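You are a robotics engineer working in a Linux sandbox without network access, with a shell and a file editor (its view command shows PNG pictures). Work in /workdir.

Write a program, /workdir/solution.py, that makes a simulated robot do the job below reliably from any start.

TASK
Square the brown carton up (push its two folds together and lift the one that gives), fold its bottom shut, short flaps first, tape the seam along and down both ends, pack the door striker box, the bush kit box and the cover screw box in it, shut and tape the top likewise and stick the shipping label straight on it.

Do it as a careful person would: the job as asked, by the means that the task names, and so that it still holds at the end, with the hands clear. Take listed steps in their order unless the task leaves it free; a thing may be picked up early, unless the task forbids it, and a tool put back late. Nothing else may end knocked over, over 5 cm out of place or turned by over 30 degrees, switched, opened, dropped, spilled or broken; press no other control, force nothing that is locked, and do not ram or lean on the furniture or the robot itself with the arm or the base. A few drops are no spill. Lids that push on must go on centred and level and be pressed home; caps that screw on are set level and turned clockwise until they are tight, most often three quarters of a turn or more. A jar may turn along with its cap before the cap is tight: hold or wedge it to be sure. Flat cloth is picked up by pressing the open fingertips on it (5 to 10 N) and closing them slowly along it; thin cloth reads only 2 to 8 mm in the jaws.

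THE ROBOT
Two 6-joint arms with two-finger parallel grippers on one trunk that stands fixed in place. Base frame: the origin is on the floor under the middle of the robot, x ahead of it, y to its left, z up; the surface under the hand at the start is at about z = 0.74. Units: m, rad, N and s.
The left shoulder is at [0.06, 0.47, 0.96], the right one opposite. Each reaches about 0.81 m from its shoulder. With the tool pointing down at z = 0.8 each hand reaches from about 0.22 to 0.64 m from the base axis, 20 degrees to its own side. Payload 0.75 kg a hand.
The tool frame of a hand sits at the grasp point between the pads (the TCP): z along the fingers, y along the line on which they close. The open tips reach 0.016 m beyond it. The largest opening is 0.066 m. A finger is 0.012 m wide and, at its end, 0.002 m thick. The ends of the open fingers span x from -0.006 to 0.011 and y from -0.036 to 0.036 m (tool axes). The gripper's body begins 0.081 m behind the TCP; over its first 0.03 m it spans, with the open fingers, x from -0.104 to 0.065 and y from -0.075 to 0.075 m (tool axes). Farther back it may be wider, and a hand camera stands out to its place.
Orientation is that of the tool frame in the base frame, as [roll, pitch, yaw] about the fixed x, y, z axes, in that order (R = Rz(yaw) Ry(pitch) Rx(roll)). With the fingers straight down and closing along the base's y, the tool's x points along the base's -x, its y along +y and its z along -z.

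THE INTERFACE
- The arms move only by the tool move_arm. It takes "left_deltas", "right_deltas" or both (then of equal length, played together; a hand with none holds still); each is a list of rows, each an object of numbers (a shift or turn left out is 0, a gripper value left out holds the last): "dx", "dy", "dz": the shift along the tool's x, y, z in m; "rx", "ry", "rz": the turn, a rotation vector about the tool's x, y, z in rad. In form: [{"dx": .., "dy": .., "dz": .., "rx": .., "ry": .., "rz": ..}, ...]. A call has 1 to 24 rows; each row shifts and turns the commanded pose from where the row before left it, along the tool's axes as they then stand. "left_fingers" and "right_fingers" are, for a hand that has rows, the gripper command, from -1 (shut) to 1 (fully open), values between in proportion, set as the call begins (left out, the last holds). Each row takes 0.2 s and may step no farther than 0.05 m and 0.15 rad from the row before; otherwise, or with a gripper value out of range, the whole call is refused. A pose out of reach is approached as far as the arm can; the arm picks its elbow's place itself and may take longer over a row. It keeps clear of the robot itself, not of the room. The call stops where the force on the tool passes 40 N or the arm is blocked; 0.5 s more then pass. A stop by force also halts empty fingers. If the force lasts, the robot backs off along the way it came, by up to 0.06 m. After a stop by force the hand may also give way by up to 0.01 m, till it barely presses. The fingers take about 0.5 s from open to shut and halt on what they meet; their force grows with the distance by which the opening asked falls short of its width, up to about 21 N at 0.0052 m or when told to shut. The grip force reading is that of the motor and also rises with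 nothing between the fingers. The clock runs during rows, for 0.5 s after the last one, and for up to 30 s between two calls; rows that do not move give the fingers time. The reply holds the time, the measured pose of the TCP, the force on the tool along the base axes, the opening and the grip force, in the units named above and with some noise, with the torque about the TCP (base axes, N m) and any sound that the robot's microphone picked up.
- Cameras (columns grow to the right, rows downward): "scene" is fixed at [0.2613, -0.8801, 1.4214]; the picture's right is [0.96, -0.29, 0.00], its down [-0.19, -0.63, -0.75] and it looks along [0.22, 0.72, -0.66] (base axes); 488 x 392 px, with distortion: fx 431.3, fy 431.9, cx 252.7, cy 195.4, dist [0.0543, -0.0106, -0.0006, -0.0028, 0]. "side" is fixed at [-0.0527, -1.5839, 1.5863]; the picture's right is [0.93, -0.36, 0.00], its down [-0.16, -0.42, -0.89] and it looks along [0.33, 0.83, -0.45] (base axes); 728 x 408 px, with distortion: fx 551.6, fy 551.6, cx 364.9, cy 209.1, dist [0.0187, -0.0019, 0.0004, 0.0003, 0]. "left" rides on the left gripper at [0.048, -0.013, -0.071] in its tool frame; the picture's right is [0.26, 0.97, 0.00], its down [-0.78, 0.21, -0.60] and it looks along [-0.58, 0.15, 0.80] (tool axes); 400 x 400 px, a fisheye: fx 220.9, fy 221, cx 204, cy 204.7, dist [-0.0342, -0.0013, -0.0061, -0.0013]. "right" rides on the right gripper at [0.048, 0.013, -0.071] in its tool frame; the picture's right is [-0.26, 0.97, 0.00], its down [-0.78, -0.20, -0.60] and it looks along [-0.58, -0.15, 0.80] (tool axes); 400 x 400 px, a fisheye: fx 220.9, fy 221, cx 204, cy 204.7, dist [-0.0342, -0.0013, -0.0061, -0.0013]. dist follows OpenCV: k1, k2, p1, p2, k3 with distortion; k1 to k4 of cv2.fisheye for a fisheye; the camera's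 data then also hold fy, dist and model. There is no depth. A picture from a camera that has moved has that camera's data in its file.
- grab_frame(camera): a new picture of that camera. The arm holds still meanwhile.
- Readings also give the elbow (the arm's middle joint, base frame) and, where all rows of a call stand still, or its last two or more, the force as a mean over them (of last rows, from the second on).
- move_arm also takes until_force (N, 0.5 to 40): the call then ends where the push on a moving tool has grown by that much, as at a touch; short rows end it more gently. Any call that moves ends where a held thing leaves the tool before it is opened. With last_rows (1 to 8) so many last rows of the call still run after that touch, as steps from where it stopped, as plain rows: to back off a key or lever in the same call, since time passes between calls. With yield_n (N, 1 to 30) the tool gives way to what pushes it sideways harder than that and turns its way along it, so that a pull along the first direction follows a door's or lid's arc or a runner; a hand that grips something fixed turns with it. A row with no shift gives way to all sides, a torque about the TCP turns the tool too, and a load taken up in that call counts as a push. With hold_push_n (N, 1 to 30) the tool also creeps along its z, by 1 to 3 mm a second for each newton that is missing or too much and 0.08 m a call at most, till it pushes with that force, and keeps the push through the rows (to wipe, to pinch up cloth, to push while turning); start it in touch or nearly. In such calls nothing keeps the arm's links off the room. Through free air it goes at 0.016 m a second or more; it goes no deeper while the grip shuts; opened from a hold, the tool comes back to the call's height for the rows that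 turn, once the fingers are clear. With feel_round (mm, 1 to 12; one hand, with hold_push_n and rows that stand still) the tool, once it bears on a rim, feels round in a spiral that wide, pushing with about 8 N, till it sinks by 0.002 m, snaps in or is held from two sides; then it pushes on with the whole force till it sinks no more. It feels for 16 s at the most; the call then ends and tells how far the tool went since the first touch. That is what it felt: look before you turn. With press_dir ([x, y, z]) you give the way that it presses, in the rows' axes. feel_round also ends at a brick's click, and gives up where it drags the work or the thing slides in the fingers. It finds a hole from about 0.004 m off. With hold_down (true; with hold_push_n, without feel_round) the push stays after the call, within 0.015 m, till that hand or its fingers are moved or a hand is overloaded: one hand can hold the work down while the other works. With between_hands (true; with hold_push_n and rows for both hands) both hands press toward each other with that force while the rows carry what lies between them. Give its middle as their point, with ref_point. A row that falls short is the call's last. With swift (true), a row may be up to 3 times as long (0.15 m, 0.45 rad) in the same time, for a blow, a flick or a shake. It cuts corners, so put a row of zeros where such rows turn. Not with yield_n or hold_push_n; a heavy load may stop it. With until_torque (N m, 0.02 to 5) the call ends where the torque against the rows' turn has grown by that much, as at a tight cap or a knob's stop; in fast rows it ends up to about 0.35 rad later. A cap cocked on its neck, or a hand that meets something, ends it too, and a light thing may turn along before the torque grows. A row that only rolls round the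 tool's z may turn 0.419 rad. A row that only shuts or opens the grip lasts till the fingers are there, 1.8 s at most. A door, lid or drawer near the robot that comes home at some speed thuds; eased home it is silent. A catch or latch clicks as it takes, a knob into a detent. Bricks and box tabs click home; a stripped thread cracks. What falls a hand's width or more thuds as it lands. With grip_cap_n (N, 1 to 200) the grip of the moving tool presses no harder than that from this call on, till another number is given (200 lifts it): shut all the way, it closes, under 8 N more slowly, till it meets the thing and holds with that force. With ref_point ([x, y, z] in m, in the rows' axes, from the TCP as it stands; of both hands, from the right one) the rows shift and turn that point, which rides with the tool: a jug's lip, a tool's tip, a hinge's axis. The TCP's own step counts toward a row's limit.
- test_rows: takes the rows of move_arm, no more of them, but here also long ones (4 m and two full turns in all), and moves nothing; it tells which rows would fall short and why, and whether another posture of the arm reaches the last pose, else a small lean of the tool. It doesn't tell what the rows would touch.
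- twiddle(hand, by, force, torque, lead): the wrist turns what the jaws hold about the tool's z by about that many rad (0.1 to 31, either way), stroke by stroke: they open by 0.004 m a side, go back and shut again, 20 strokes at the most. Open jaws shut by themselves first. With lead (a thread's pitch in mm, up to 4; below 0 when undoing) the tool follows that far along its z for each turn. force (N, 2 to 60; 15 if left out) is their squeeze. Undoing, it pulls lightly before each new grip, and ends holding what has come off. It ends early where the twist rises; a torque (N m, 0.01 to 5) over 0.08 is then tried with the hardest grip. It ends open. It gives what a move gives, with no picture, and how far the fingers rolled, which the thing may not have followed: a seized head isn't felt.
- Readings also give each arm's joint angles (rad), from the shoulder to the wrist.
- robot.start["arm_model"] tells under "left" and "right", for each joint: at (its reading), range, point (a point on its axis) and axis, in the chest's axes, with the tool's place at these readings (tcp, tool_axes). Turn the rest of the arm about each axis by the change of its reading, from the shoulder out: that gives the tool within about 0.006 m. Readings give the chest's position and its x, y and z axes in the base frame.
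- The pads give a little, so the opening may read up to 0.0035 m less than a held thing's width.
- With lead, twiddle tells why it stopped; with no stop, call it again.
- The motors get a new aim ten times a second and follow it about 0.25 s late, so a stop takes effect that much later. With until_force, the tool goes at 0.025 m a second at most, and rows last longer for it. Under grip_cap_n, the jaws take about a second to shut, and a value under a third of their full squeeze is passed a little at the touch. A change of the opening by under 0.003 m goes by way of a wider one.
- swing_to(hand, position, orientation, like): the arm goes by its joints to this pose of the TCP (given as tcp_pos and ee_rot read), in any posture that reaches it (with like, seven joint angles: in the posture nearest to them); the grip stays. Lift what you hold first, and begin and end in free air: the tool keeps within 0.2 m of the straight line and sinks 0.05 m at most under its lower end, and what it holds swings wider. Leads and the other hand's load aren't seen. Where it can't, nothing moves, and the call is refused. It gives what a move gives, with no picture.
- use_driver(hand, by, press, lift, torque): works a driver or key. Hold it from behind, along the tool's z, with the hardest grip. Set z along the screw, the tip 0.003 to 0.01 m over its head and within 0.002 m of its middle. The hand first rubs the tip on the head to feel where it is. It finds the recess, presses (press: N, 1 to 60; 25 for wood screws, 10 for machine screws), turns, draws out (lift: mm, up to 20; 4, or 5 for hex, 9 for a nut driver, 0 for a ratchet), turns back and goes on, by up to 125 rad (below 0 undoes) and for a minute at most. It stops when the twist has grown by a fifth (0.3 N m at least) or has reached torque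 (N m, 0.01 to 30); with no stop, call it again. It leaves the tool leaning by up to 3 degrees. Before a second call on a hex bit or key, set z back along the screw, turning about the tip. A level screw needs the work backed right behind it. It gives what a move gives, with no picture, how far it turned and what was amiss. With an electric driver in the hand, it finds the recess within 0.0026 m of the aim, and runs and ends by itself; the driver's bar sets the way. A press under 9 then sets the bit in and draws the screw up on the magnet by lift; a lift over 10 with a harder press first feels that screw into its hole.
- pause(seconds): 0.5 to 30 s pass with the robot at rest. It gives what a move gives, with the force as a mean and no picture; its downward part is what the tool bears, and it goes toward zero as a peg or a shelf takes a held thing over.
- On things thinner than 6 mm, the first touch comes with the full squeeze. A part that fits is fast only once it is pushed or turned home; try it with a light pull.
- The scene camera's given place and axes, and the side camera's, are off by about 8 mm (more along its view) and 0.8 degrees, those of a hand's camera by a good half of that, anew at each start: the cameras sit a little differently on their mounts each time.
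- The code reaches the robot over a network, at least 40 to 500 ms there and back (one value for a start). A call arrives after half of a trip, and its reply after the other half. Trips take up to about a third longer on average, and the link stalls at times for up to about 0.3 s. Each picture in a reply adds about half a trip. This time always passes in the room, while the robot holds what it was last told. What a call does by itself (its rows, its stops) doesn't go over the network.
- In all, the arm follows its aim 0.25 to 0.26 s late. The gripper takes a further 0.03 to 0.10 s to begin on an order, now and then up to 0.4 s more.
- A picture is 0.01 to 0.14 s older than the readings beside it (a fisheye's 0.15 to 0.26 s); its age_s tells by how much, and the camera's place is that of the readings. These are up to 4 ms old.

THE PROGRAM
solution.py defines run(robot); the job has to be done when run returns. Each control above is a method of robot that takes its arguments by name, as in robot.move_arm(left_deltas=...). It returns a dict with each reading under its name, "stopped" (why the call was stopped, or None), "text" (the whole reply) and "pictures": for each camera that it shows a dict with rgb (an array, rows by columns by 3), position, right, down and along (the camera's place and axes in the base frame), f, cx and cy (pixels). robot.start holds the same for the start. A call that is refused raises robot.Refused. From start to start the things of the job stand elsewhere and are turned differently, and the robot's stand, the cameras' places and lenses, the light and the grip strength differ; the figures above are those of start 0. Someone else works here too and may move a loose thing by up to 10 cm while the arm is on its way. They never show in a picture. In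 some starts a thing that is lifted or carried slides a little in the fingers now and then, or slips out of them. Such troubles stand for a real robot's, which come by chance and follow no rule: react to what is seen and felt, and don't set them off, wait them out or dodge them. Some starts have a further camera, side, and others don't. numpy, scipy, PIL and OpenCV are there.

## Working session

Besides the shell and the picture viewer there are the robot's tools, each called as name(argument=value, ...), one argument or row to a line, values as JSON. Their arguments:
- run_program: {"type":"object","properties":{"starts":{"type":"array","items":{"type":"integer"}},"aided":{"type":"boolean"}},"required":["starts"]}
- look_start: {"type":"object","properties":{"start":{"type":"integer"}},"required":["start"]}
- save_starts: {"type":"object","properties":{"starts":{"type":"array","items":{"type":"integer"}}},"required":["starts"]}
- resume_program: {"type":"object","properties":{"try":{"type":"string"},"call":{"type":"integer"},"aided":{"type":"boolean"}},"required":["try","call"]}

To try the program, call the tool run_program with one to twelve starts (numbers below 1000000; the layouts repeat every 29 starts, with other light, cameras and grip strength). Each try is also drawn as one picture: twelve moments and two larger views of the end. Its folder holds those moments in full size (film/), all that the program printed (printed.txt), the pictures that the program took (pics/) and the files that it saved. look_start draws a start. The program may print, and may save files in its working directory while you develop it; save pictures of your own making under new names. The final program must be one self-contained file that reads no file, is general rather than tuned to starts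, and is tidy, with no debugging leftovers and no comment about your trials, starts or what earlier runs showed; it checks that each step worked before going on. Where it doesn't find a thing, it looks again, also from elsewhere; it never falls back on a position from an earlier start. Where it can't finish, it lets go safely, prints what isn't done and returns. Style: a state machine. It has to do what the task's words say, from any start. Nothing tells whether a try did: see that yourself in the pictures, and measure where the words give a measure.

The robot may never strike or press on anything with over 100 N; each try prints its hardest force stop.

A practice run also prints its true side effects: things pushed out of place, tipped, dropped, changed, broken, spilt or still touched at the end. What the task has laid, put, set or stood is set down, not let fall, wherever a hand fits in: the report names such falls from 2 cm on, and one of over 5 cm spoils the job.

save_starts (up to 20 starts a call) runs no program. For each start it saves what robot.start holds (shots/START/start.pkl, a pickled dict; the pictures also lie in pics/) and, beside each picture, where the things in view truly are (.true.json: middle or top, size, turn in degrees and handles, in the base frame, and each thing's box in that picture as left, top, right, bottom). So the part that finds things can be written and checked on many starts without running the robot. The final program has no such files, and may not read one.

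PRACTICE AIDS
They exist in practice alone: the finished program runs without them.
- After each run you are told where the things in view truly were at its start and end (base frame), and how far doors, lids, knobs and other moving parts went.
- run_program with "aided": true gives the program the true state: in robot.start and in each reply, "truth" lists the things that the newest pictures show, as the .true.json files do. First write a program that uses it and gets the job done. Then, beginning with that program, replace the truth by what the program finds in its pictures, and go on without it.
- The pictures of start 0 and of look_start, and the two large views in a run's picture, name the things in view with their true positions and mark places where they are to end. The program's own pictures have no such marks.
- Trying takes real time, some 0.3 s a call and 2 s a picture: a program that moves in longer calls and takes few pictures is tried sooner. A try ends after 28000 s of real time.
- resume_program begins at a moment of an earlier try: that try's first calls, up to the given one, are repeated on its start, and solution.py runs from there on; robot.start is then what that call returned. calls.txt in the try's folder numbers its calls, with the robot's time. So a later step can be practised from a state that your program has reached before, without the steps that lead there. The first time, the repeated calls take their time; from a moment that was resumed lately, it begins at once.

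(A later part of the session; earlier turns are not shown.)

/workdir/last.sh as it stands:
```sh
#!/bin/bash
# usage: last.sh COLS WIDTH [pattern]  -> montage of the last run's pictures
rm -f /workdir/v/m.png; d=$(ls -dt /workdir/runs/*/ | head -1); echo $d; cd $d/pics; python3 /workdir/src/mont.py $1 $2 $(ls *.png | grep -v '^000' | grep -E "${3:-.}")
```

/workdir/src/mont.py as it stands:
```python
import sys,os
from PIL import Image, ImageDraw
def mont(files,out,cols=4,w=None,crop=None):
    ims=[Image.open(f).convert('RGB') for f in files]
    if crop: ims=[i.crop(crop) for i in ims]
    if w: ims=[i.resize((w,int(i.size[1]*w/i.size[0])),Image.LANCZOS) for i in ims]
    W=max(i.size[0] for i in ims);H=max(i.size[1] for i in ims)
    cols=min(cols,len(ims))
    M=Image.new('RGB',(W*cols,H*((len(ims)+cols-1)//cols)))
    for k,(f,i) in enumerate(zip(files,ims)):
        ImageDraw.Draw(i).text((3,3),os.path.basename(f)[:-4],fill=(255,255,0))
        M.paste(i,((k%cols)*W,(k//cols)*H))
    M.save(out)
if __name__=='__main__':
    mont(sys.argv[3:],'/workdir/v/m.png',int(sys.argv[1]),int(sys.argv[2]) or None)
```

```bash
cd /workdir; cat src/a_kin.py; cat src/b_move.py
```

```text
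import cv2
import numpy as np
from scipy.optimize import least_squares
from scipy.spatial.transform import Rotation

LEFT, RIGHT = HANDS = ('left', 'right')
X, Y, Z = np.eye(3)
DEG = np.pi / 180
BENCH = 0.74


class Trouble(Exception):
    """A step did not come out as it has to."""


# ---------------------------------------------------------------- geometry

def vec(*v):
    return np.array(v, float)


def norm(v):
    return float(np.linalg.norm(v))


def unit(v):
    return np.asarray(v, float) / norm(v)


def wrap(a, period=2 * np.pi):
    return (a + period / 2) % period - period / 2


def rot(v):
    return Rotation.from_rotvec(v).as_matrix()


def rotvec(R):
    return Rotation.from_matrix(R).as_rotvec()


def rx(a):
    c, s = np.cos(a), np.sin(a)
    return np.array([[1, 0, 0], [0, c, -s], [0, s, c]])


def ry(a):
    c, s = np.cos(a), np.sin(a)
    return np.array([[c, 0, s], [0, 1, 0], [-s, 0, c]])


def rz(a):
    c, s = np.cos(a), np.sin(a)
    return np.array([[c, -s, 0], [s, c, 0], [0, 0, 1]])


def axes(z, x=None, y=None):
    """The rotation with this z whose x (or y) is nearest to the one given."""
    z = unit(z)
    y = unit(np.cross(z, x if y is None else np.cross(y, z)))
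    return np.stack([np.cross(y, z), y, z], 1)


def aim(heading, dip, roll=0):
    """Tool axes from degrees; at roll 0 the jaws close level and the hand camera is underneath."""
    return rz(heading * DEG) @ ry((90 + dip) * DEG) @ rz(roll * DEG)


class Pose:
    """A frame. `a @ b` chains two of them, `a(points)` maps points out of it."""

    def __init__(self, p=(0, 0, 0), R=None, push=(0, 0, 0)):
        self.p = np.array(p, float)
        self.R = np.eye(3) if R is None else R
        self.push = np.array(push, float)

    def pushing(self, force):
        """The same pose, for a tool that is to bear on something with this force."""
        return Pose(self.p, self.R, force)

    def __matmul__(self, other):
        return Pose(self.p + self.R @ other.p, self.R @ other.R)

    def __call__(self, *points):
        return np.asarray(points[0] if len(points) == 1 else points, float) @ self.R.T + self.p

    def __add__(self, shift):
        return Pose(self.p + shift, self.R, self.push)

    def __sub__(self, shift):
        return self + -shift

    @property
    def inv(self):
        return Pose(-self.R.T @ self.p, self.R.T)

    @property
    def yaw(self):
        return float(np.arctan2(self.R[1, 0], self.R[0, 0]))

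    def toward(self, other, share):
        turn = rotvec(self.R.T @ other.R)
        return Pose(self.p + (other.p - self.p) * share, self.R @ rot(turn * share),
                    self.push + (other.push - self.push) * share)

    def apart(self, other):
        return norm(self.p - other.p), norm(rotvec(self.R.T @ other.R))


def put(point, where, R):
    """The frame with axes R that has its own `point` at `where`."""
    return Pose(np.asarray(where, float) - R @ np.asarray(point, float), R)


def on_bench(x, y, yaw):
    return Pose((x, y, BENCH), rz(yaw))


# ---------------------------------------------------------------- arms

UPPER_ARM, ELBOW_SET, FOREARM, HAND = 0.30585, 0.19596, 0.3, 0.1998
JOINT_MIN = vec(-3.0, -1.77, 0.42, -3.0, -1.78, -3.0)
JOINT_MAX = vec(3.0, 1.17, 3.05, 3.0, 2.15, 3.0)
GIVE = vec(10, 2.4, 2.4, 9, 8, 9) * 1e-3            # rad that a joint yields per N m
STICTION = vec(3.7, 11, 7.5, 3, 2, 4.5) * 1e-3      # rad that a moving joint trails by
LENS = {LEFT: Pose((0.048, -0.0128, -0.0705), rot([-0.5438, -0.4187, 1.2638])),
        RIGHT: Pose((0.048, 0.0128, -0.0705), rot([-0.4482, -0.5825, 1.7582]))}


class Arm:
    """Kinematics of one arm. `errors` holds 6 joint zeros, the shift (3) and lean (2) of its
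    foot and the shift (3) and lean (2) of its camera; with them, poses are true ones."""

    def __init__(self, side):
        self.side = side
        self.sign = 1.0 if side == RIGHT else -1.0
        self.shoulder = vec(0.06, -0.47 * self.sign, 0.96)
        self.set_errors(np.zeros(16))

    def set_errors(self, e):
        self.errors = e.copy()
        self.zeros = e[:6].copy()
        self.foot = put(self.shoulder, self.shoulder + e[6:9], rx(e[9]) @ ry(e[10]))
        self.lens = Pose(LENS[self.side].p + e[11:14], rx(e[14]) @ ry(e[15]) @ LENS[self.side].R)

    def chain(self, q):
        """Elbow, wrist, the six joint axes and the tool, as the motors reckon them."""
        base = rz(self.sign * q[0])
        elbow = self.shoulder + base @ ry(q[1] + ELBOW_SET)[:, 2] * UPPER_ARM
        fore = base @ ry(q[1] + q[2]) @ rz(self.sign * q[3])
        wrist = elbow + fore[:, 2] * FOREARM
        R = fore @ ry(q[4]) @ rz(self.sign * q[5])
        s = self.sign
        joints = np.array([s * Z, base[:, 1], base[:, 1], s * fore[:, 2], fore[:, 1], s * R[:, 2]])
        return elbow, wrist, joints, Pose(wrist + R[:, 2] * HAND, R)

    def read_pose(self, q):
        return self.chain(q)[3]

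    def true_pose(self, q):
        return self.foot @ self.read_pose(q + self.zeros)

    def jacobian(self, q, point=(0, 0, 0)):
        elbow, wrist, joints, tool = self.chain(q)
        pivots = np.array([self.shoulder, self.shoulder, elbow, wrist, wrist, wrist])
        return np.vstack([np.cross(joints, tool(point) - pivots).T, joints.T])

    def postures(self, pose):
        """Both wrist postures for a pose as the motors reckon it."""
        d = pose.p - pose.R[:, 2] * HAND - self.shoulder
        c = (d @ d - UPPER_ARM ** 2 - FOREARM ** 2) / (2 * UPPER_ARM * FOREARM)
        if abs(c) > 1:
            return []
        bend, heading = np.arccos(c), np.arctan2(d[1], d[0])
        lean = np.arctan2(np.hypot(d[0], d[1]), d[2]) - np.arctan2(FOREARM * np.sin(bend), UPPER_ARM + FOREARM * c)
        M, s = (rz(heading) @ ry(lean + bend)).T @ pose.R, self.sign
        return [vec(s * heading, lean - ELBOW_SET, bend + ELBOW_SET, s * np.arctan2(k * M[1, 2], k * M[0, 2]),
                    k * np.arccos(np.clip(M[2, 2], -1, 1)), s * np.arctan2(k * M[2, 1], -k * M[2, 0]))
                for k in (1, -1)]

    def solutions(self, pose):
        """Joint readings that give a true pose, clear of the joints' ends and of full stretch."""
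        found = [q - self.zeros for q in self.postures(self.foot.inv @ pose)]
        return [q for q in found if (q > JOINT_MIN).all() and (q < JOINT_MAX).all()]

    def solve(self, pose, near=vec(0, 0, 1.5, 0, 1.5, 0)):
        return min(self.solutions(pose), key=lambda q: np.abs(q - near).sum(), default=None)

    def follow(self, pose, last, point):
        """The joints one step on from `last`. Where they cannot give the whole pose, the tool's `point`
        keeps its place and the tool leans."""
        q = self.solve(pose, last)
        if q is not None and np.abs(q - last).max() < 0.3:
            return q

        def miss(q):
            at = self.true_pose(q)
            return np.r_[(at(point) - pose(point)) * 100, rotvec(at.R.T @ pose.R), (q - last) * 0.1]

        last = np.clip(last, JOINT_MIN + 1e-6, JOINT_MAX - 1e-6)
        bounds = np.maximum(JOINT_MIN, last - 0.3), np.minimum(JOINT_MAX, last + 0.3)
        fit = least_squares(miss, last, bounds=bounds, max_nfev=30)
        return fit.x if norm(fit.fun[:3]) < 0.2 and norm(fit.fun[3:6]) < 0.3 else None

    def entry(self, poses, near=vec(0, 0, 1.5, 0, 1.5, 0), point=vec(0, 0, 0.016)):
        """The posture for the first pose from which the others are best followed, and its cost."""
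        best = None, np.inf
        for first in self.solutions(poses[0]):
            q, cost = first, 0.1 * np.abs(first - near).sum()
            for a, b in zip(poses, poses[1:]):
                far, turn = a.apart(b)
                count = int(max(far / 0.03, turn / 0.14)) + 1
                for k in range(count):
                    pose = a.toward(b, (k + 1) / count)
                    last, q = q, None if q is None else self.follow(pose, q, point)
                    if q is not None:
                        cost += 0.2 * np.abs(q - last).sum() + 30 * self.true_pose(q).apart(pose)[1]
            if q is not None and cost < best[1]:
                best = first, cost
        return best

    def sag(self, q, load):
        """How far the joints yield to the arm's weight and to a load (kg, its middle in tool axes)."""
        torque = -9.8 * (0.9 * self.jacobian(q, (0, 0, -0.11))[2] + load[0] * self.jacobian(q, load[1])[2])
        forearm = 1.33 * np.sin(q[1] + q[2])
        return GIVE * (torque + vec(0, forearm + 3.97 * np.sin(q[1] + ELBOW_SET), forearm, 0, 0, 0))


class Hand(Arm):
    """An arm in use: what it reads, where it is meant to be and what it was last told."""

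    def __init__(self, side, reply):
        super().__init__(side)
        self.load = (0.0, np.zeros(3))
        self.bears_at = vec(0, 0, 0.016)
        self.trim = np.zeros(6)
        self.trail = np.zeros(6)
        self.push = np.zeros(3)
        self.read(reply)
        self.goal, self.told = self.q.copy(), self.reading

    def read(self, reply):
        s = self.side
        self.reading = Pose(reply[s + '_tcp_pos'], Rotation.from_euler('xyz', reply[s + '_ee_rot']).as_matrix())
        q = np.delete(np.array(reply[s + '_joint angles'], float), 2)
        J = self.jacobian(q)[:3]
        self.q = q + J.T @ np.linalg.solve(J @ J.T + 0.01 * np.eye(3), self.reading.p - self.read_pose(q).p)
        self.gap = reply[s + '_finger_gap']
        self.force = np.array(reply[s + '_contact_force'], float)

    @property
    def at(self):
        return self.true_pose(self.q)

    @property
    def aim(self):
        return self.true_pose(self.goal).pushing(self.push)

    def command(self, q, push=np.zeros(3)):
        """The pose to ask for so that the joints, moving on from their last goal, come to rest at q."""
        self.trail = np.clip(self.trail + (q - self.goal) / 0.002, -1, 1)
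        self.goal, self.push = q, push
        bearing = GIVE * (push @ self.jacobian(q, self.bears_at)[:3])
        return self.read_pose(q - self.sag(q, self.load) + bearing + STICTION * self.trail + self.trim)


class Body:
    """Moves the two hands along paths of true poses."""

    def __init__(self, robot):
        self.robot = robot
        self.reply = robot.start
        self.hands = {side: Hand(side, robot.start) for side in HANDS}
        self.left, self.right = self.hands[LEFT], self.hands[RIGHT]

    def take(self, reply, moved):
        self.reply = reply
        for hand in self.hands.values():
            hand.read(reply)
        if reply['stopped']:
            for hand in moved:
                hand.goal, hand.trim, hand.trail = hand.q.copy(), np.zeros(6), np.zeros(6)
                hand.told = hand.command(hand.goal)

    def play(self, tracks, grips=None, **options):
        """Runs joint tracks ({hand: [(q, push), ...]}, of one length); False if the robot stopped on the way."""
        poses = {hand: [hand.told] + [hand.command(*step) for step in track] for hand, track in tracks.items()}
        rows = {hand: [] for hand in tracks}
        for i in range(1, len(next(iter(poses.values())))):
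            parts = max(int(max(d / 0.049, a / 0.148)) + 1 for d, a in (p[i - 1].apart(p[i]) for p in poses.values()))
            for hand, p in poses.items():
                for k in range(parts):
                    step = p[i - 1].toward(p[i], k / parts).inv @ p[i - 1].toward(p[i], (k + 1) / parts)
                    values = map(float, [*step.p, *rotvec(step.R)])
                    rows[hand].append(dict(zip(('dx', 'dy', 'dz', 'rx', 'ry', 'rz'), values)))
        for hand, gap in (grips or {}).items():
            options[hand.side + '_fingers'] = float(np.clip(gap / 0.033 - 1, -1, 1))
        for hand, p in poses.items():
            hand.told = p[-1]
        for i in range(0, len(next(iter(rows.values()))), 24):
            deltas = {hand.side + '_deltas': r[i:i + 24] for hand, r in rows.items()}
            self.take(self.robot.move_arm(**deltas, **options), tracks)
            if self.reply['stopped']:
                return False
        return True

    def tracks(self, paths, speed):
        """Joint tracks that follow straight lines through the given poses."""
        paths = {hand: [hand.aim] + (p if isinstance(p, list) else [p]) for hand, p in paths.items()}
        tracks = {hand: [(hand.goal, hand.push)] for hand in paths}
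        for i in range(1, len(next(iter(paths.values())))):
            spans = [p[i - 1].apart(p[i]) for p in paths.values()]
            count = max(int(max(d / (0.2 * speed), a / min(0.14, 1.6 * speed)) - 1e-6) + 1 for d, a in spans)
            for hand, p in paths.items():
                for k in range(count):
                    pose = p[i - 1].toward(p[i], (k + 1) / count)
                    q = hand.follow(pose, tracks[hand][-1][0], hand.bears_at)
                    if q is None:
                        raise Trouble(f'the {hand.side} hand cannot follow its path at {pose.p.round(3)}')
                    tracks[hand].append((q, pose.push))
        return {hand: track[1:] for hand, track in tracks.items()}

    def move(self, paths, speed=0.15, grips=None, **options):
        return self.play(self.tracks(paths, speed), grips, **options)

    def grip(self, grips, rows=1, **options):
        return self.play({hand: [(hand.goal, hand.push)] * rows for hand in grips}, grips, **options)

    def turn_joints(self, goals, grips=None):
        """Goes by the joints, in free air."""
        count = 1
        for hand, q in goals.items():
            hand.trim = np.zeros(6)
            poses = [hand.read_pose(hand.goal + (q - hand.goal) * s) for s in np.linspace(0, 1, 9)]
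            need = max(max(d / 0.045, a / 0.14) for d, a in (a.apart(b) for a, b in zip(poses, poses[1:])))
            count = max(count, int(8 * need) + 1, int(np.abs(q - hand.goal).max() / 0.2) + 1)
        shares = np.arange(1, count + 1) / count
        return self.play({hand: [(hand.goal + (q - hand.goal) * s,) for s in shares] for hand, q in goals.items()}, grips)

    def swing(self, hand, q):
        hand.trim = np.zeros(6)
        before = hand.goal, hand.trail
        pose = hand.command(q)
        try:
            reply = self.robot.swing_to(hand=hand.side, position=pose.p.tolist(), like=np.insert(q, 2, 0).tolist(),
                                        orientation=Rotation.from_matrix(pose.R).as_euler('xyz').tolist())
        except self.robot.Refused as refusal:
            hand.goal, hand.trail = before
            raise Trouble(str(refusal))
        hand.told = pose
        self.take(reply, [hand])

    def settle(self, *hands):
        """Takes out what is left of the servo error of hands that touch nothing."""
        for _ in range(2):
            off = [hand for hand in hands if hand.at.apart(hand.aim)[0] > 0.0015]
            if not off:
                break
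            for hand in off:
                hand.trim += np.clip(hand.goal - hand.q, -0.02, 0.02)
            self.play({hand: [(hand.goal, hand.push)] for hand in off})
```

```bash
cd /workdir; cat src/c_cam.py; cat src/dev.py; cat exp.py; cat src/lab.py
```

```text
# ---------------------------------------------------------------- cameras

class View:
    """A picture, with its lens and the place it was taken from."""

    def __init__(self, picture, hand=None):
        self.rgb = np.ascontiguousarray(picture['rgb'])
        self.f = vec(picture['f'], picture.get('fy', picture['f']))
        self.c = vec(picture['cx'], picture['cy'])
        self.k = np.array(picture.get('dist', np.zeros(5)), float)
        self.fisheye = picture.get('model') == 'fisheye'
        self.hand, self.q, self.gap = hand, hand and hand.q.copy(), hand and hand.gap
        self.pose = Pose(picture['position'], axes(picture['along'], x=picture['right']))
        self.place()

    def place(self):
        if self.hand:
            self.pose = self.hand.true_pose(self.q) @ self.hand.lens

    def stretch(self, angle):
        t, k = np.minimum(angle, 1.35) ** 2, self.k
        return 1 + t * (k[0] + t * (k[1] + t * (k[2] + t * k[3])))

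    def distort(self, xy):
        k, x, y = self.k, xy[..., 0], xy[..., 1]
        r = np.minimum(x * x + y * y, 2)
        g = 1 + r * (k[0] + r * (k[1] + r * k[4]))
        return np.stack([x * g + 2 * k[2] * x * y + k[3] * (r + 2 * x * x),
                         y * g + k[2] * (r + 2 * y * y) + 2 * k[3] * x * y], -1)

    def project(self, points):
        p = self.pose.inv(points)
        if self.fisheye:
            r = np.hypot(p[..., 0], p[..., 1]) + 1e-12
            angle = np.arctan2(r, p[..., 2])
            return p[..., :2] * (angle * self.stretch(angle) / r)[..., None] * self.f + self.c
        return self.distort(p[..., :2] / np.maximum(p[..., 2:], 1e-3)) * self.f + self.c

    def rays(self, pixels):
        seen = (np.asarray(pixels, float) - self.c) / self.f
        if self.fisheye:
            angle = r = np.linalg.norm(seen, axis=-1, keepdims=True) + 1e-12
            for _ in range(10):
                angle = r / self.stretch(angle)
            d = np.concatenate([seen * np.sin(angle) / r, np.cos(angle)], -1)
        else:
            xy = seen
            for _ in range(6):
                xy = xy + seen - self.distort(xy)
            d = np.concatenate([xy, np.ones_like(xy[..., :1])], -1)
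        return d / np.linalg.norm(d, axis=-1, keepdims=True) @ self.pose.R.T

    def on_level(self, pixels, z):
        d = self.rays(pixels)
        return self.pose.p + d * (z - self.pose.p[2]) / d[..., 2:]

    def sample(self, image, points):
        uv = self.project(points).astype(np.float32)
        return cv2.remap(image, uv[..., 0], uv[..., 1], cv2.INTER_LINEAR)

import pickle, time
np.set_printoptions(linewidth=200, suppress=True)
def tr(r,tag=''):
    T=r.get('truth') or []; o=[]
    for t in sorted(T,key=lambda t:t['name']):
        n=t['name']
        if 'now' in t:
            if abs(t['now'])>=1 and n[-9:] not in('back wall',): o.append(''.join(w[0] for w in n.split()[2:])+'=%g'%t['now'])
        elif n in('brown carton','red tape gun'): o.append(f"{n.split()[-1]} {t['centre']} y{t['yaw']:g} t{t['tilt']}")
        elif 'tape' in n: o.append(str(t))
    print('   T',tag,' '.join(o))
class Dev(Body):
    verbose=True
    def __init__(s,robot,start=None):
        super().__init__(robot); s.log=[]; s.t=time.time()
        if start is not None:
            cal=pickle.load(open('/workdir/cal.pkl','rb'))
            for h in HANDS: s.hands[h].set_errors(cal[start,h])
        s.mem={}; s.dry=type(robot).__name__=='Dry'
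        if s.dry and robot.dry:
            for h in HANDS: s.hands[h].__dict__.update(robot.dry[h])
            s.mem=robot.dry['mem']
        elif robot.start['t']>0:
            import glob,os
            key=s.key(robot.start)
            got=pickle.load(open('/workdir/resume.pkl','rb'))
            for h in HANDS:
                s.hands[h].__dict__.update(got[h])
                if norm(s.hands[h].reading.p-robot.start[h+'_tcp_pos'])>0.006: raise Trouble('STATE MISMATCH')
                s.hands[h].read(robot.start)
            s.mem=got['mem']
    def key(s,r): return np.r_[r['t']*0.01,r['left_tcp_pos'],r['right_tcp_pos']]
    def keep(s):
        with open('states.pkl','ab') as f: pickle.dump((s.key(s.reply),dict({h:dict(s.hands[h].__dict__) for h in HANDS},mem=s.mem)),f)
    def take(s,reply,moved):
        aims={h:h.aim for h in moved}
        if s.dry:
            for h in moved: h.q=h.goal.copy(); print(h.side[0],h.aim.p.round(3),h.q.round(2))
            return
        super().take(reply,moved); s.keep()
        extra=[l for l in reply['text'].split('\n') if not l.startswith(('t:','left_','right_','chest','right joints','left joints','stops so far'))]
        if s.verbose or extra:
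            for h in moved:
                print(h.side[0],reply['t'],'r%.0f'%(time.time()-s.t),aims[h].p.round(3),'e',((h.at.p-aims[h].p)*1e3).round(0),(rotvec(h.at.R@aims[h].R.T)/DEG).round(0),'F',h.force.round(0),'g%.1f'%(h.gap*1e3),extra or '')
    def to(s,hand,pose,near=None):
        q=hand.solve(pose) if near is None else hand.solve(pose,near)
        if q is None: raise Trouble(f'no ik {hand.side} {pose.p}')
        s.swing(hand,q)
    def pic(s,*cams):
        if s.dry: return s.reply
        for c in cams:
            r=s.robot.grab_frame(camera=c); s.log.append(dict(kind='pic',cam=c,pic=r['pictures'][c],truth=r.get('truth'),q={k:h.q for k,h in s.hands.items()},errors={k:h.errors for k,h in s.hands.items()},gap={k:h.gap for k,h in s.hands.items()}))
        tr(r,'pic'); pickle.dump(s.log,open('log.pkl','wb')); return r

import sys as _sys, types as _types
_m=_types.ModuleType('devpose'); _m.Pose=Pose; Pose.__module__='devpose'; _sys.modules['devpose']=_m
ROLLER=vec(0.142,-0.051,0.002); tip=vec(0,0,0.016)
def gunR(h,n,phi):
    gz=-vec(np.cos(h*DEG),np.sin(h*DEG),0); t=-np.cross(gz,n)
    return axes(gz,x=np.cos(phi*DEG)*n+np.sin(phi*DEG)*t)
def eye(hand,frm,at,up=Z):
    """tool pose whose camera at frm sees `at` in its free direction, upright"""
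    Rc=axes(vec(-0.22,-0.06*hand.sign,0.97),x=X); Rw=axes(np.subtract(at,frm),x=up)
    return put(hand.lens.p,frm,Rw@Rc.T)
def flap(out,hinge,a,r,off=0.002):
    a=a*DEG; return hinge+r*(Z*np.cos(a)-out*np.sin(a))+off*(out*np.cos(a)+Z*np.sin(a))
G=0.066
def cart(b,default,top=0.9185):
    t={t['name']:t for t in b.reply.get('truth') or []}
    if b.dry or 'brown carton inside' not in t: return Pose((*default,top))
    i=t['brown carton inside']; p=i.get('centre') or i.get('top')
    print('   cart',p,t['brown carton']['yaw'])
    return Pose((p[0],p[1],top),rz(wrap((t['brown carton']['yaw']+90)*DEG,np.pi)))
GH=Pose((-0.052,-0.017,-0.005),aim(0,56,0))
def run(robot):
    b=Dev(robot,13); L,R=b.left,b.right
    p=L.aim(tip)
    b.move({R:R.aim+vec(0.0,0.0,0.02),L:put(tip,p+Z*0.003,aim(-91,32,0)).pushing(-12*Z)},0.05); b.move({L:L.aim+vec(-0.005,-0.10,0)},0.03)
    b.reply=dict(b.reply,truth=b.pic('scene').get('truth'))
    T=cart(b,(0.372,-0.268))-Y*0.003; T=T@Pose(R=rz(-1.2*DEG)); b.mem['T']=T
    def P(y,z,psi,f=(0,0,0)): return (T@put(ROLLER,(-0.003,y,z),gunR(0,-Z,psi))@GH).pushing(T.R@vec(*f))
    def rep(a): print('     ',a,(T.inv((R.at@GH.inv)(ROLLER))*1e3).round(1))
    def rip(): return 'rip' in b.reply['text'].split('heard')[-1] and 'heard' in b.reply['text']
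    psi=0
    b.move({R:[P(-0.145,0.05,psi),P(-0.14,-0.03,psi),P(-0.125,-0.03,psi)]},0.08)
    for f in (6,8,10,12,14):
        b.move({R:P(-0.125,-0.03,psi,(0,f,0))},0.04); rep((psi,f))
        if rip(): break
    b.move({R:P(-0.125,0.0,psi,(0,5,4))},0.03); rep('edge')
    b.move({R:[P(-0.128,0.022,psi,(0,0,4)),P(-0.105,0.022,-5,(0,0,3)),P(-0.105,0.0115,-10,(0,0,-10))]},0.04); rep('top')
    b.move({R:P(0.0,0.0115,-10,(0,2,-10))},0.04); rep('mid'); b.pic('scene')
    b.move({L:L.aim.pushing((0,0,0))+Z*0.02},0.05); b.move({L:L.aim+vec(0.13,0.2,0.0)})
    b.turn_joints({L:L.solve(eye(L,(0.55,0.17,0.92),(0.46,-0.16,0.76),-Z),L.goal)})
    def look(): b.pic('left')
    b.move({R:P(0.108,0.0115,-25,(0,2,-10))},0.04); rep('end')
    b.move({R:P(0.123,0.006,-30,(0,0,-3))},0.03); rep(0); look()
    for z,psi in ((-0.005,-38),(-0.02,-43),(-0.04,-43),(-0.06,-43),(-0.06,-30),(-0.06,-20),(-0.06,-10)):
        b.move({R:P(0.125,z,psi)},0.03); rep((z,psi)); look()
    b.move({R:[P(0.16,-0.05,-15),P(0.16,0.05,-5)]},0.05); look()
# offline helper: everything in one namespace
import pickle,glob,json,sys,os,types
from PIL import Image
for _f in sorted(glob.glob('/workdir/src/[a-z]_*.py')): exec(compile(open(_f).read(),_f,'exec'))
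np.set_printoptions(linewidth=200,suppress=True)
_m=types.ModuleType('devpose'); _m.Pose=Pose; sys.modules['devpose']=_m
def views(run,cams=None):
    out=[]
    for l in pickle.load(open(glob.glob(f'/workdir/runs/{run}*')[0]+'/log.pkl','rb')):
        if l['kind']!='pic' or (cams and l['cam'] not in cams): continue
        hs={}
        for k in HANDS:
            if 'q' in l: h=Arm(k); h.set_errors(l['errors'][k]); h.q=l['q'][k]; h.gap=l['gap'][k]
            else: h=Hand(k,l['r'])
            hs[k]=h
        v=View(l['pic'],hs.get(l['cam'])); v.hands=hs; v.truth={t['name']:t for t in l.get('truth') or []}; v.cam=l['cam']; v.log=l; out.append(v)
    return out
def show(ims,cols,scale=1):
    ims=[cv2.resize(i if i.ndim==3 else np.dstack([i]*3),None,fx=scale,fy=scale,interpolation=cv2.INTER_AREA if scale<1 else cv2.INTER_CUBIC) for i in map(lambda i:np.clip(i,0,255).astype(np.uint8),ims)]
    H=max(i.shape[0] for i in ims); W=max(i.shape[1] for i in ims); M=np.zeros((H*-(-len(ims)//cols),W*cols,3),np.uint8)
    for n,i in enumerate(ims): M[n//cols*H:n//cols*H+i.shape[0],n%cols*W:n%cols*W+i.shape[1]]=i
    Image.fromarray(M).save('/workdir/v/m.png')
ROLLER=vec(0.142,-0.051,0.002); tip=vec(0,0,0.016); G=0.066
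def gunR(h,n,phi):
    gz=-vec(np.cos(h*DEG),np.sin(h*DEG),0); t=-np.cross(gz,n)
    return axes(gz,x=np.cos(phi*DEG)*n+np.sin(phi*DEG)*t)
```

View /workdir/start0/pics/000_scene.png

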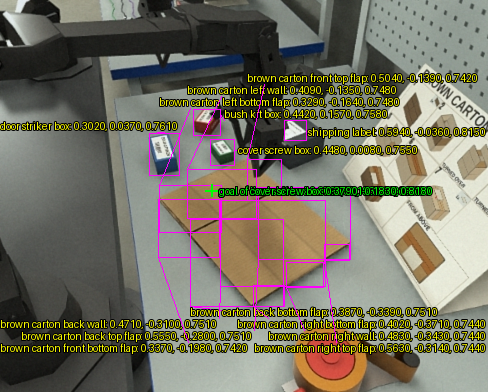

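View /workdir/start0/pics/000_side.png

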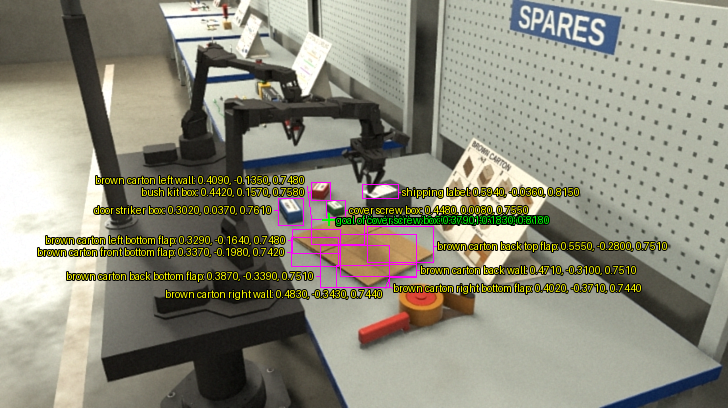

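```bash
cd /workdir; cat runs/054_start13/out.txt | cut -c1-200; cat dry.py; cat exp_tape.py; cat exp_far.py; cat src/pnp.py; cat src/fitcal.py
```

```text
r 272.1 r2 [ 0.417 -0.357  1.144] e [ 2. -0. -2.] [ 0. -0.  0.] F [ 1.  1. -8.] g21.8 
l 272.1 r2 [ 0.375 -0.095  0.934] e [-2.  1.  2.] [-0. -0. -0.] F [ 2. -5.  6.] g65.9 
l 276.1 r9 [ 0.37  -0.195  0.934] e [1. 3. 2.] [-0. -0. -0.] F [-4.  7.  7.] g65.9 
   T pic carton [0.299, -0.172, 0.866] y-90 t90 bbf=85.9 fbf=85.1 ftf=1.6 lbf=89.6 lw=87.4 rbf=89.7 rw=87.4 gun [0.415, -0.356, 1.088] y81 t93
   cart [0.375, -0.172, 0.911] -90.0
r 278.8 r14 [ 0.376 -0.334  1.082] e [ 0. -1. -5.] [0. 1. 0.] F [-2. -4. -6.] g21.8 
r 279.6 r15 [ 0.376 -0.334  1.082] e [ 0.  1. -4.] [ 0.  1. -0.] F [-2. -6. -6.] g21.8 ['heard: rip']
      (0, 6) [  -5.7 -123.4  -33.8]
r 281.3 r17 [ 0.376 -0.334  1.113] e [-0.  3.  3.] [ 1. -0.  1.] F [ 0. -2. -6.] g21.8 
      edge [  -3.7 -118.6    3.8]
r 284.3 r21 [ 0.377 -0.28   1.127] e [ 3. -1. -0.] [-0.  0.  0.] F [-2. -2.  3.] g21.8 ['heard: rip']
      top [  -0.9 -106.    11.5]
r 287.7 r27 [ 0.379 -0.175  1.127] e [ 10. -11.  -1.] [-2.  0. -1.] F [-1. -9.  4.] g22.6 ['heard: rip']
      mid [  5.8 -17.5  10.6]
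   T pic carton [0.3, -0.172, 0.866] y-90 t90 bbf=90.3 fbf=90.3 lbf=90 lw=87.4 rbf=90 rw=87.4 gun [0.381, -0.216, 1.081] y-89 t91
l 288.9 r29 [ 0.37  -0.195  0.954] e [  5.   8. -19.] [2. 1. 1.] F [-4.  8. -9.] g65.9 ['heard: rip']
l 291.2 r33 [0.5   0.005 0.954] e [ 1.  3. -2.] [ 0.  0. -0.] F [ 7. -5. -1.] g65.9 ['heard: rip']
l 292.6 r34 [0.535 0.079 0.918] e [0. 3. 2.] [ 0. -0.  0.] F [-8.  4.  0.] g65.9 
r 297.4 r43 [ 0.382 -0.016  1.12 ] e [ 5. -0. -2.] [-1.  0.  0.] F [-2. -8. -0.] g21.8 ['heard: rip, rip, rip']
      end [  1.4 105.7  10.1]
r 299.3 r46 [0.377 0.01  1.112] e [ 5.  2. -4.] [-0.  1.  0.] F [-2. -8. -7.] g21.8 
      0 [  0.2 123.7   2.5]
   T pic carton [0.3, -0.175, 0.866] y-89 t90 bbf=90.3 fbf=90.3 lbf=90 lw=87.4 rbf=90 gun [0.376, -0.029, 1.069] y-89 t90
r 301.5 r50 [0.367 0.027 1.095] e [ 7. -1. -4.] [-0.  1.  0.] F [ -2. -10.  -6.] g21.8 
      (-0.005, -38) [  1.6 124.1  -8.7]
   T pic carton [0.299, -0.179, 0.866] y-89 t90 bbf=90.3 fbf=90.3 lbf=90 lw=87.4 rbf=90 gun [0.371, -0.016, 1.057] y-83 t92
r 303.9 r54 [0.362 0.038 1.074] e [ 8. -0. -4.] [0. 1. 0.] F [-1. -4. -4.] g21.8 
      (-0.02, -43) [  1.9 124.7 -24.5]
   T pic carton [0.299, -0.179, 0.866] y-89 t90 bbf=90.3 fbf=90.3 lbf=90 lw=87.4 rbf=90 gun [0.368, -0.007, 1.038] y-81 t92
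r 306.3 r58 [0.365 0.04  1.053] e [7. 0. 9.] [ 0. -1.  1.] F [0. 7. 6.] g21.8 ['heard: snap']
      (-0.04, -43) [  7.6 125.6 -31.1]
   T pic carton [0.299, -0.179, 0.866] y-89 t90 bbf=90.3 fbf=90.3 lbf=90 lw=87.4 rbf=90 gun [0.369, -0.005, 1.031] y-83 t92
r 308.5 r63 [0.367 0.042 1.033] e [ 7.  1. 25.] [ 1. -2.  2.] F [-1. -2. 10.] g21.8 
      (-0.06, -43) [ 12.3 129.1 -35.6]
   T pic carton [0.296, -0.179, 0.866] y-89 t90 bbf=90.2 btf=-1.5 fbf=90.3 lbf=90 lw=87.4 rbf=90 gun [0.37, -0.003, 1.029] y-85 t90
r 310.5 r67 [0.383 0.017 1.044] e [ 4.  1. -8.] [-1.  1.  0.] F [ 3. 15. -2.] g21.8 
      (-0.06, -30) [ -1.9 123.7 -67.5]
   T pic carton [0.296, -0.189, 0.866] y-89 t90 bbf=90.2 btf=-1.1 fbf=90.3 lbf=90 lw=87.4 rbf=90 gun [0.377, -0.022, 1.0] y-98 t86
r 312.5 r71 [ 0.382 -0.016  1.052] e [ 4.  1. -7.] [-0.  1.  0.] F [ 3. 11. -2.] g21.8 
      (-0.06, -20) [ -2.8 124.2 -66.7]
   T pic carton [0.294, -0.204, 0.866] y-89 t90 bbf=90.2 btf=-1 fbf=90.3 lbf=90 lw=87.4 rbf=90 gun [0.375, -0.049, 1.003] y-101 t86
r 314.5 r76 [ 0.382 -0.05   1.055] e [ 3.  1. -6.] [-0.  1.  0.] F [ 3. 10. -3.] g21.8 
      (-0.06, -10) [ -4.2 125.7 -65.5]
   T pic carton [0.293, -0.225, 0.866] y-89 t90 bbf=90.2 btf=-1 fbf=90.3 lbf=90 lw=87.4 rbf=90 gun [0.374, -0.075, 1.002] y-111 t86
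r 318.8 r82 [ 0.382 -0.032  1.165] e [ 4.  2. -8.] [-1.  1.  0.] F [-0.  4. -6.] g21.8 
   T pic carton [0.293, -0.225, 0.866] y-89 t90 bbf=90.2 btf=-1 fbf=90.3 lbf=90 lw=87.4 rbf=90 gun [0.376, -0.052, 1.108] y-121 t86
import sys,pickle,runpy
m=runpy.run_path('/workdir/solution.py')
class Dry:
    class Refused(Exception): pass
    start=pickle.load(open('/workdir/shots/13/start.pkl','rb')); dry=None
    def __getattr__(s,n): return lambda **k: dict(s.start,text='')
r=Dry()
if len(sys.argv)>2:
    d='/workdir/runs/'+sys.argv[1]; t=float(open(d+'/calls.txt').read().split('\n')[int(sys.argv[2])-1].split()[1])
    with open(d+'/states.pkl','rb') as f:
        while True:
            try: k,st=pickle.load(f)
            except Exception: break
            if k[0]*100<t+0.1: r.dry=st
pickle.dump(r.dry,open('/workdir/resume.pkl','wb'))
try: m['_run'](r); print('DRY OK')
except Exception as e:
    import traceback; print('DRY FAIL',repr(e),[l.line for l in traceback.extract_tb(e.__traceback__)[1:3]])
def run(robot):
    b=Dev(robot,13); L,R=b.left,b.right
    T=Pose((0.479,-0.516,0.93),rz(11*DEG)@ry(37*DEG)).inv@Pose((0.437,-0.542,0.959),rz(10*DEG)@ry(1*DEG)@axes(-Z,x=-X))
    R.load=(0.6,T.inv(0,0,0)); R.bears_at=T.inv(ROLLER)
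    t=rz(-25*DEG)@Y; p0=vec(0.45,-0.33,0.7645)
    def P(s,h,phi,f=0): return (put(ROLLER,p0+t*s+Z*h,gunR(-25,-Z,phi))@T).pushing(-Z*f)
    b.move({L:L.aim.pushing((0,0,0))+Z*0.12,R:R.aim.pushing((0,0,0))+Z*0.03})
    b.to(L,eye(L,(0.33,-0.1,0.87),(0.47,-0.29,0.78))); b.pic('left')
    b.to(R,P(0,0.05,-20)); print(R.q); b.pic('left')
    b.move({R:[P(0,0,-20),P(0,0,-20,6)]},0.03); b.pic('left')
    for s in (0.04,0.08):
        b.move({R:P(s,0,-20,6)},0.03); b.pic('left')
    b.move({R:P(0.08,0.04,-20)},0.03); b.pic('left')
    b.move({R:P(0.08,0.04,30)},0.03); b.pic('left')
    b.move({R:P(0.14,0.02,40)},0.03); b.pic('left')
def run(robot):
    b=Dev(robot,13); L,R=b.left,b.right
    T=Pose((0.375,-0.1715,0.9185),rz(0*DEG))
    def P(y,z,psi,f=(0,0,0)): return (T@put(ROLLER,(0,y,z),gunR(0,-Z,psi))@GH).pushing(T.R@vec(*f))
    def look(): b.pic('left')
    b.to(L,eye(L,(0.52,0.12,0.92),(0.385,-0.06,0.89),-Z)); look()
    b.move({R:P(0.128,0.0115,-20)},0.03); look()
    for z in (-0.005,-0.02,-0.035,-0.05):
        b.move({R:P(0.128,z,-20)},0.03); look()
    for psi in (-5,10):
        b.move({R:P(0.135,-0.05,psi)},0.03); look()
import sys; sys.path.insert(0,'/workdir/src')
from lib0 import *
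from scipy.optimize import least_squares
from PIL import Image
np.set_printoptions(linewidth=220,suppress=True)
def brown(rgb):
    f=cv2.GaussianBlur(rgb.astype(np.float32),(0,0),0.7)
    return (f[...,0]-f[...,2]),f.mean(2)
def ztop(u): return np.where(u<0.04,0.7465+(u+0.11)/0.15*0.005,0.7525)
def outline(n=14):
    P=[];D=[]
    for s in(-1,1):
        for u in np.linspace(-0.1,0.25,2*n):
            if abs(u-0.04)<0.012 or abs(u-0.11)<0.01: continue
            top=[u,s*(0.1225 if u<0.04 else 0.126),float(ztop(u))]
            bot=[u,s*(0.126 if u<0.11 else 0.1225),0.74 if u<0.11 else 0.7405+(u-0.11)/0.15*0.005]
            mid=[u,bot[1],bot[2]+0.003]
            P.append([top,mid,bot]); D.append([-s,0,0])
    for v in np.linspace(-0.115,0.115,2*n):
        if abs(abs(v)-0.05)<0.008: continue
        e=0.0 if abs(v)<0.05 else 0.003
        P.append([[-0.11+e,v,0.7465],[-0.11+e,v,0.743],[-0.11+e,v,0.74]]); D.append([0,-1,0])
        P.append([[0.26-e,v,0.7525],[0.26-e,v,0.749],[0.26-e,v,0.746]]); D.append([0,1,0])
    return np.array(P),np.array(D,float)
def fit(cam,c,yaw):
    P,D=outline(); Rc=rz(yaw); P=P@Rc.T+c; D=D@Rc.T
    B,G=brown(cam.rgb); p0,R0=cam.p.copy(),cam.R.copy(); x=np.zeros(6)
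    for it,w in enumerate([22,10,5,4]):
        uv=cam.project(P); t=cam.project(P[:,0]+D*0.002)-uv[:,0]; t/=np.linalg.norm(t,axis=1)[:,None]; n=np.stack([-t[:,1],t[:,0]],1)
        k=np.argmax((uv*n[:,None]).sum(2),1); Q=P[np.arange(len(P)),k]; uv=cam.project(Q)
        s=np.arange(-w-3,w+3.1,0.25); S=(uv[:,None]+n[:,None]*s[None,:,None]).astype(np.float32)
        b=cv2.remap(B,S[...,0],S[...,1],cv2.INTER_LINEAR); g=cv2.remap(G,S[...,0],S[...,1],cv2.INTER_LINEAR)
        d=b[:,:-8]-b[:,8:]; j=np.argmax(d[:,8:-8],1)+8; i=np.arange(len(P))
        ok=(d[i,j]>12)&(g[i,j+16]>65)&(b[i,j+16]<0.5*b[i,j-8])
        m=uv+n*s[j+4][:,None]
        def res(x):
            cam.p=p0+x[:3]; cam.R=rot(x[3:])@R0
            return np.r_[((cam.project(Q[ok])-m[ok])*n[ok]).sum(1),x[:3]/0.1,x[3:]/0.3]
        o=least_squares(res,x,loss='cauchy',f_scale=[3,1.5,0.7,0.5][it]); x=o.x; r=res(x)
    sd=np.sqrt(np.diag(np.linalg.inv(o.jac.T@o.jac)))*0.5
    return x,np.median(np.abs(r)),ok.sum(),sd,m[ok],cam.project(Q)
def run(d):
    L=[l for l in pickle.load(open(d+'/log.pkl','rb')) if l['kind']=='pic']
    t=[t for l in L for t in l['truth'] if t['name']=='brown carton'][0]
    c=np.array(t['centre'])*[1,1,0]; out=[]; ims=[]
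    for l in L:
        cam=Cam(l['pic']); p0,R0=cam.p.copy(),cam.R.copy(); x,e,n,sd,m,q=fit(cam,c,np.radians(t['yaw']))
        h=l['cam']; out.append(dict(h=h,x=x,e=e,n=n,sd=sd,r=l['r'],p0=p0,R0=R0))
        im=cam.rgb.copy()
        for a in q: cv2.circle(im,tuple(np.round(a).astype(int)),1,(0,255,0),-1)
        if h in HANDS: ims.append(im)
    return out,ims
if __name__=='__main__':
    for d in sys.argv[1:]:
        out,ims=run(d); pickle.dump(out,open(d+'/pnp.pkl','wb'))
        if d==sys.argv[1]:
          for o in out:
            h=o['h']; s=''
            if h in HANDS:
                p,R=pose(o['r'],h); dp=o['x'][:3]+(rot(o['x'][3:])-np.eye(3))@(p-o['p0'])
                s=f"q {joints(o['r'],h).round(1)} tcp {(dp*1e3).round(0)} rot_tool {np.degrees(R.T@o['x'][3:]).round(1)}"
            print(h[0],'%.2f'%o['e'],o['n'],'sd %.1f'%(o['sd'][:3].max()*1e3),(o['x'][:3]*1e3).round(0),np.degrees(o['x'][3:]).round(1),s)
          Image.fromarray(np.vstack([np.hstack(ims[i:i+4]) for i in(0,30)])).save('/workdir/v/m.png')
import sys; sys.path.insert(0,'/workdir/src')
from lib0 import *
np.set_printoptions(linewidth=220,suppress=True)
def skew(v): return np.array([[0,-v[2],v[1]],[v[2],0,-v[0]],[-v[1],v[0],0]])
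def grav(h,q):
    J=jac(h,q); p,R=fk(h,q); c=p-R[:,2]*0.11
    Jc=J[:3]-skew(c-p)@J[3:]; t=-Jc[2]*9.8*0.9
    t[2]+=9.8*0.8*0.17*np.sin(q[1]+q[2]); t[1]+=9.8*(0.8*0.17*np.sin(q[1]+q[2])+(0.8*0.306+0.8*0.2)*np.sin(q[1]+BEND))
    return t
def cols(h,o,kinds):
    q=joints(o['r'],h); p,R=fk(h,q); J=jac(h,q); Jc=np.vstack([J[:3]-skew(o['p0']-p)@J[3:],J[3:]]); C=[]
    g=grav(h,q)
    for k in kinds:
        if k=='off': C.append(Jc*np.pi/180)
        if k=='mp': C.append(np.vstack([R,np.zeros((3,3))])*1e-3)
        if k=='mr': C.append(np.vstack([np.zeros((3,3)),R])[:,:2]*np.pi/180)
        if k=='g': C.append((Jc*g)[:,1:5]*np.pi/180)
        if k=='s': C.append((Jc*np.tanh(g/0.05))[:,3:5]*np.pi/180)
        if k=='bp': C.append(np.vstack([np.eye(3),np.zeros((3,3))])*1e-3)
        if k=='br': C.append(np.vstack([-skew(o['p0']-SHOULDER[h]),np.eye(3)])[:,:2]*np.pi/180)
    return np.hstack(C)
W=np.array([1e3]*3+[57.3*5]*3)
if __name__=='__main__':
  for kinds in[('off','mp','mr'),('off','mp','mr','g'),('off','mp','mr','s'),('off','mp','mr','bp','br'),('off','mp','mr','g','s')]:
    print(kinds)
    for s in(6,13,18):
        O=pickle.load(open(f'/workdir/runs/006_start{s}/pnp.pkl','rb'))
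        for h in HANDS:
            S=[o for o in O if o['h']==h and o['n']>70 and o['e']<0.35 and o['sd'][:3].max()<0.003]
            A=np.vstack([cols(h,o,kinds)*W[:,None] for o in S]); y=np.concatenate([o['x']*W for o in S])
            x=np.linalg.lstsq(A,y,rcond=None)[0]; r=(y-A@x).reshape(-1,6)
            print(s,h[0],len(S),'rms mm %.1f deg %.2f'%(r[:,:3].std(),r[:,3:].std()/5),x.round(1))
```

```bash
cd /workdir
ls runs/004_start27/pics runs/054_start13/pics; ./last.sh 4 400 left
```

```text
runs/004_start27/pics:
000_left.json
000_left.png
000_right.json
000_right.png
000_scene.json
000_scene.png
000_side.json
000_side.png
004_right.json
004_right.png
008_right.json
008_right.png
012_right.json
012_right.png
015_right.json
015_right.png
019_right.json
019_right.png
022_right.json
022_right.png
026_right.json
026_right.png
029_right.json
029_right.png
033_right.json
033_right.png
036_right.json
036_right.png
040_right.json
040_right.png
043_right.json
043_right.png
047_right.json
047_right.png
050_right.json
050_right.png
054_right.json
054_right.png
057_right.json
057_right.png
061_right.json
061_right.png
065_right.json
065_right.png
068_right.json
068_right.png
072_right.json
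072_right.png
075_right.json
075_right.png
078_right.json
078_right.png
079_scene.json
079_scene.png
080_side.json
080_side.png

runs/054_start13/pics:
156_scene.json
156_scene.png
162_scene.json
162_scene.png
168_left.json
168_left.png
170_left.json
170_left.png
173_left.json
173_left.png
175_left.json
175_left.png
177_left.json
177_left.png
179_left.json
179_left.png
181_left.json
181_left.png
183_left.json
183_left.png
185_left.json
185_left.png
/workdir/runs/054_start13/
```

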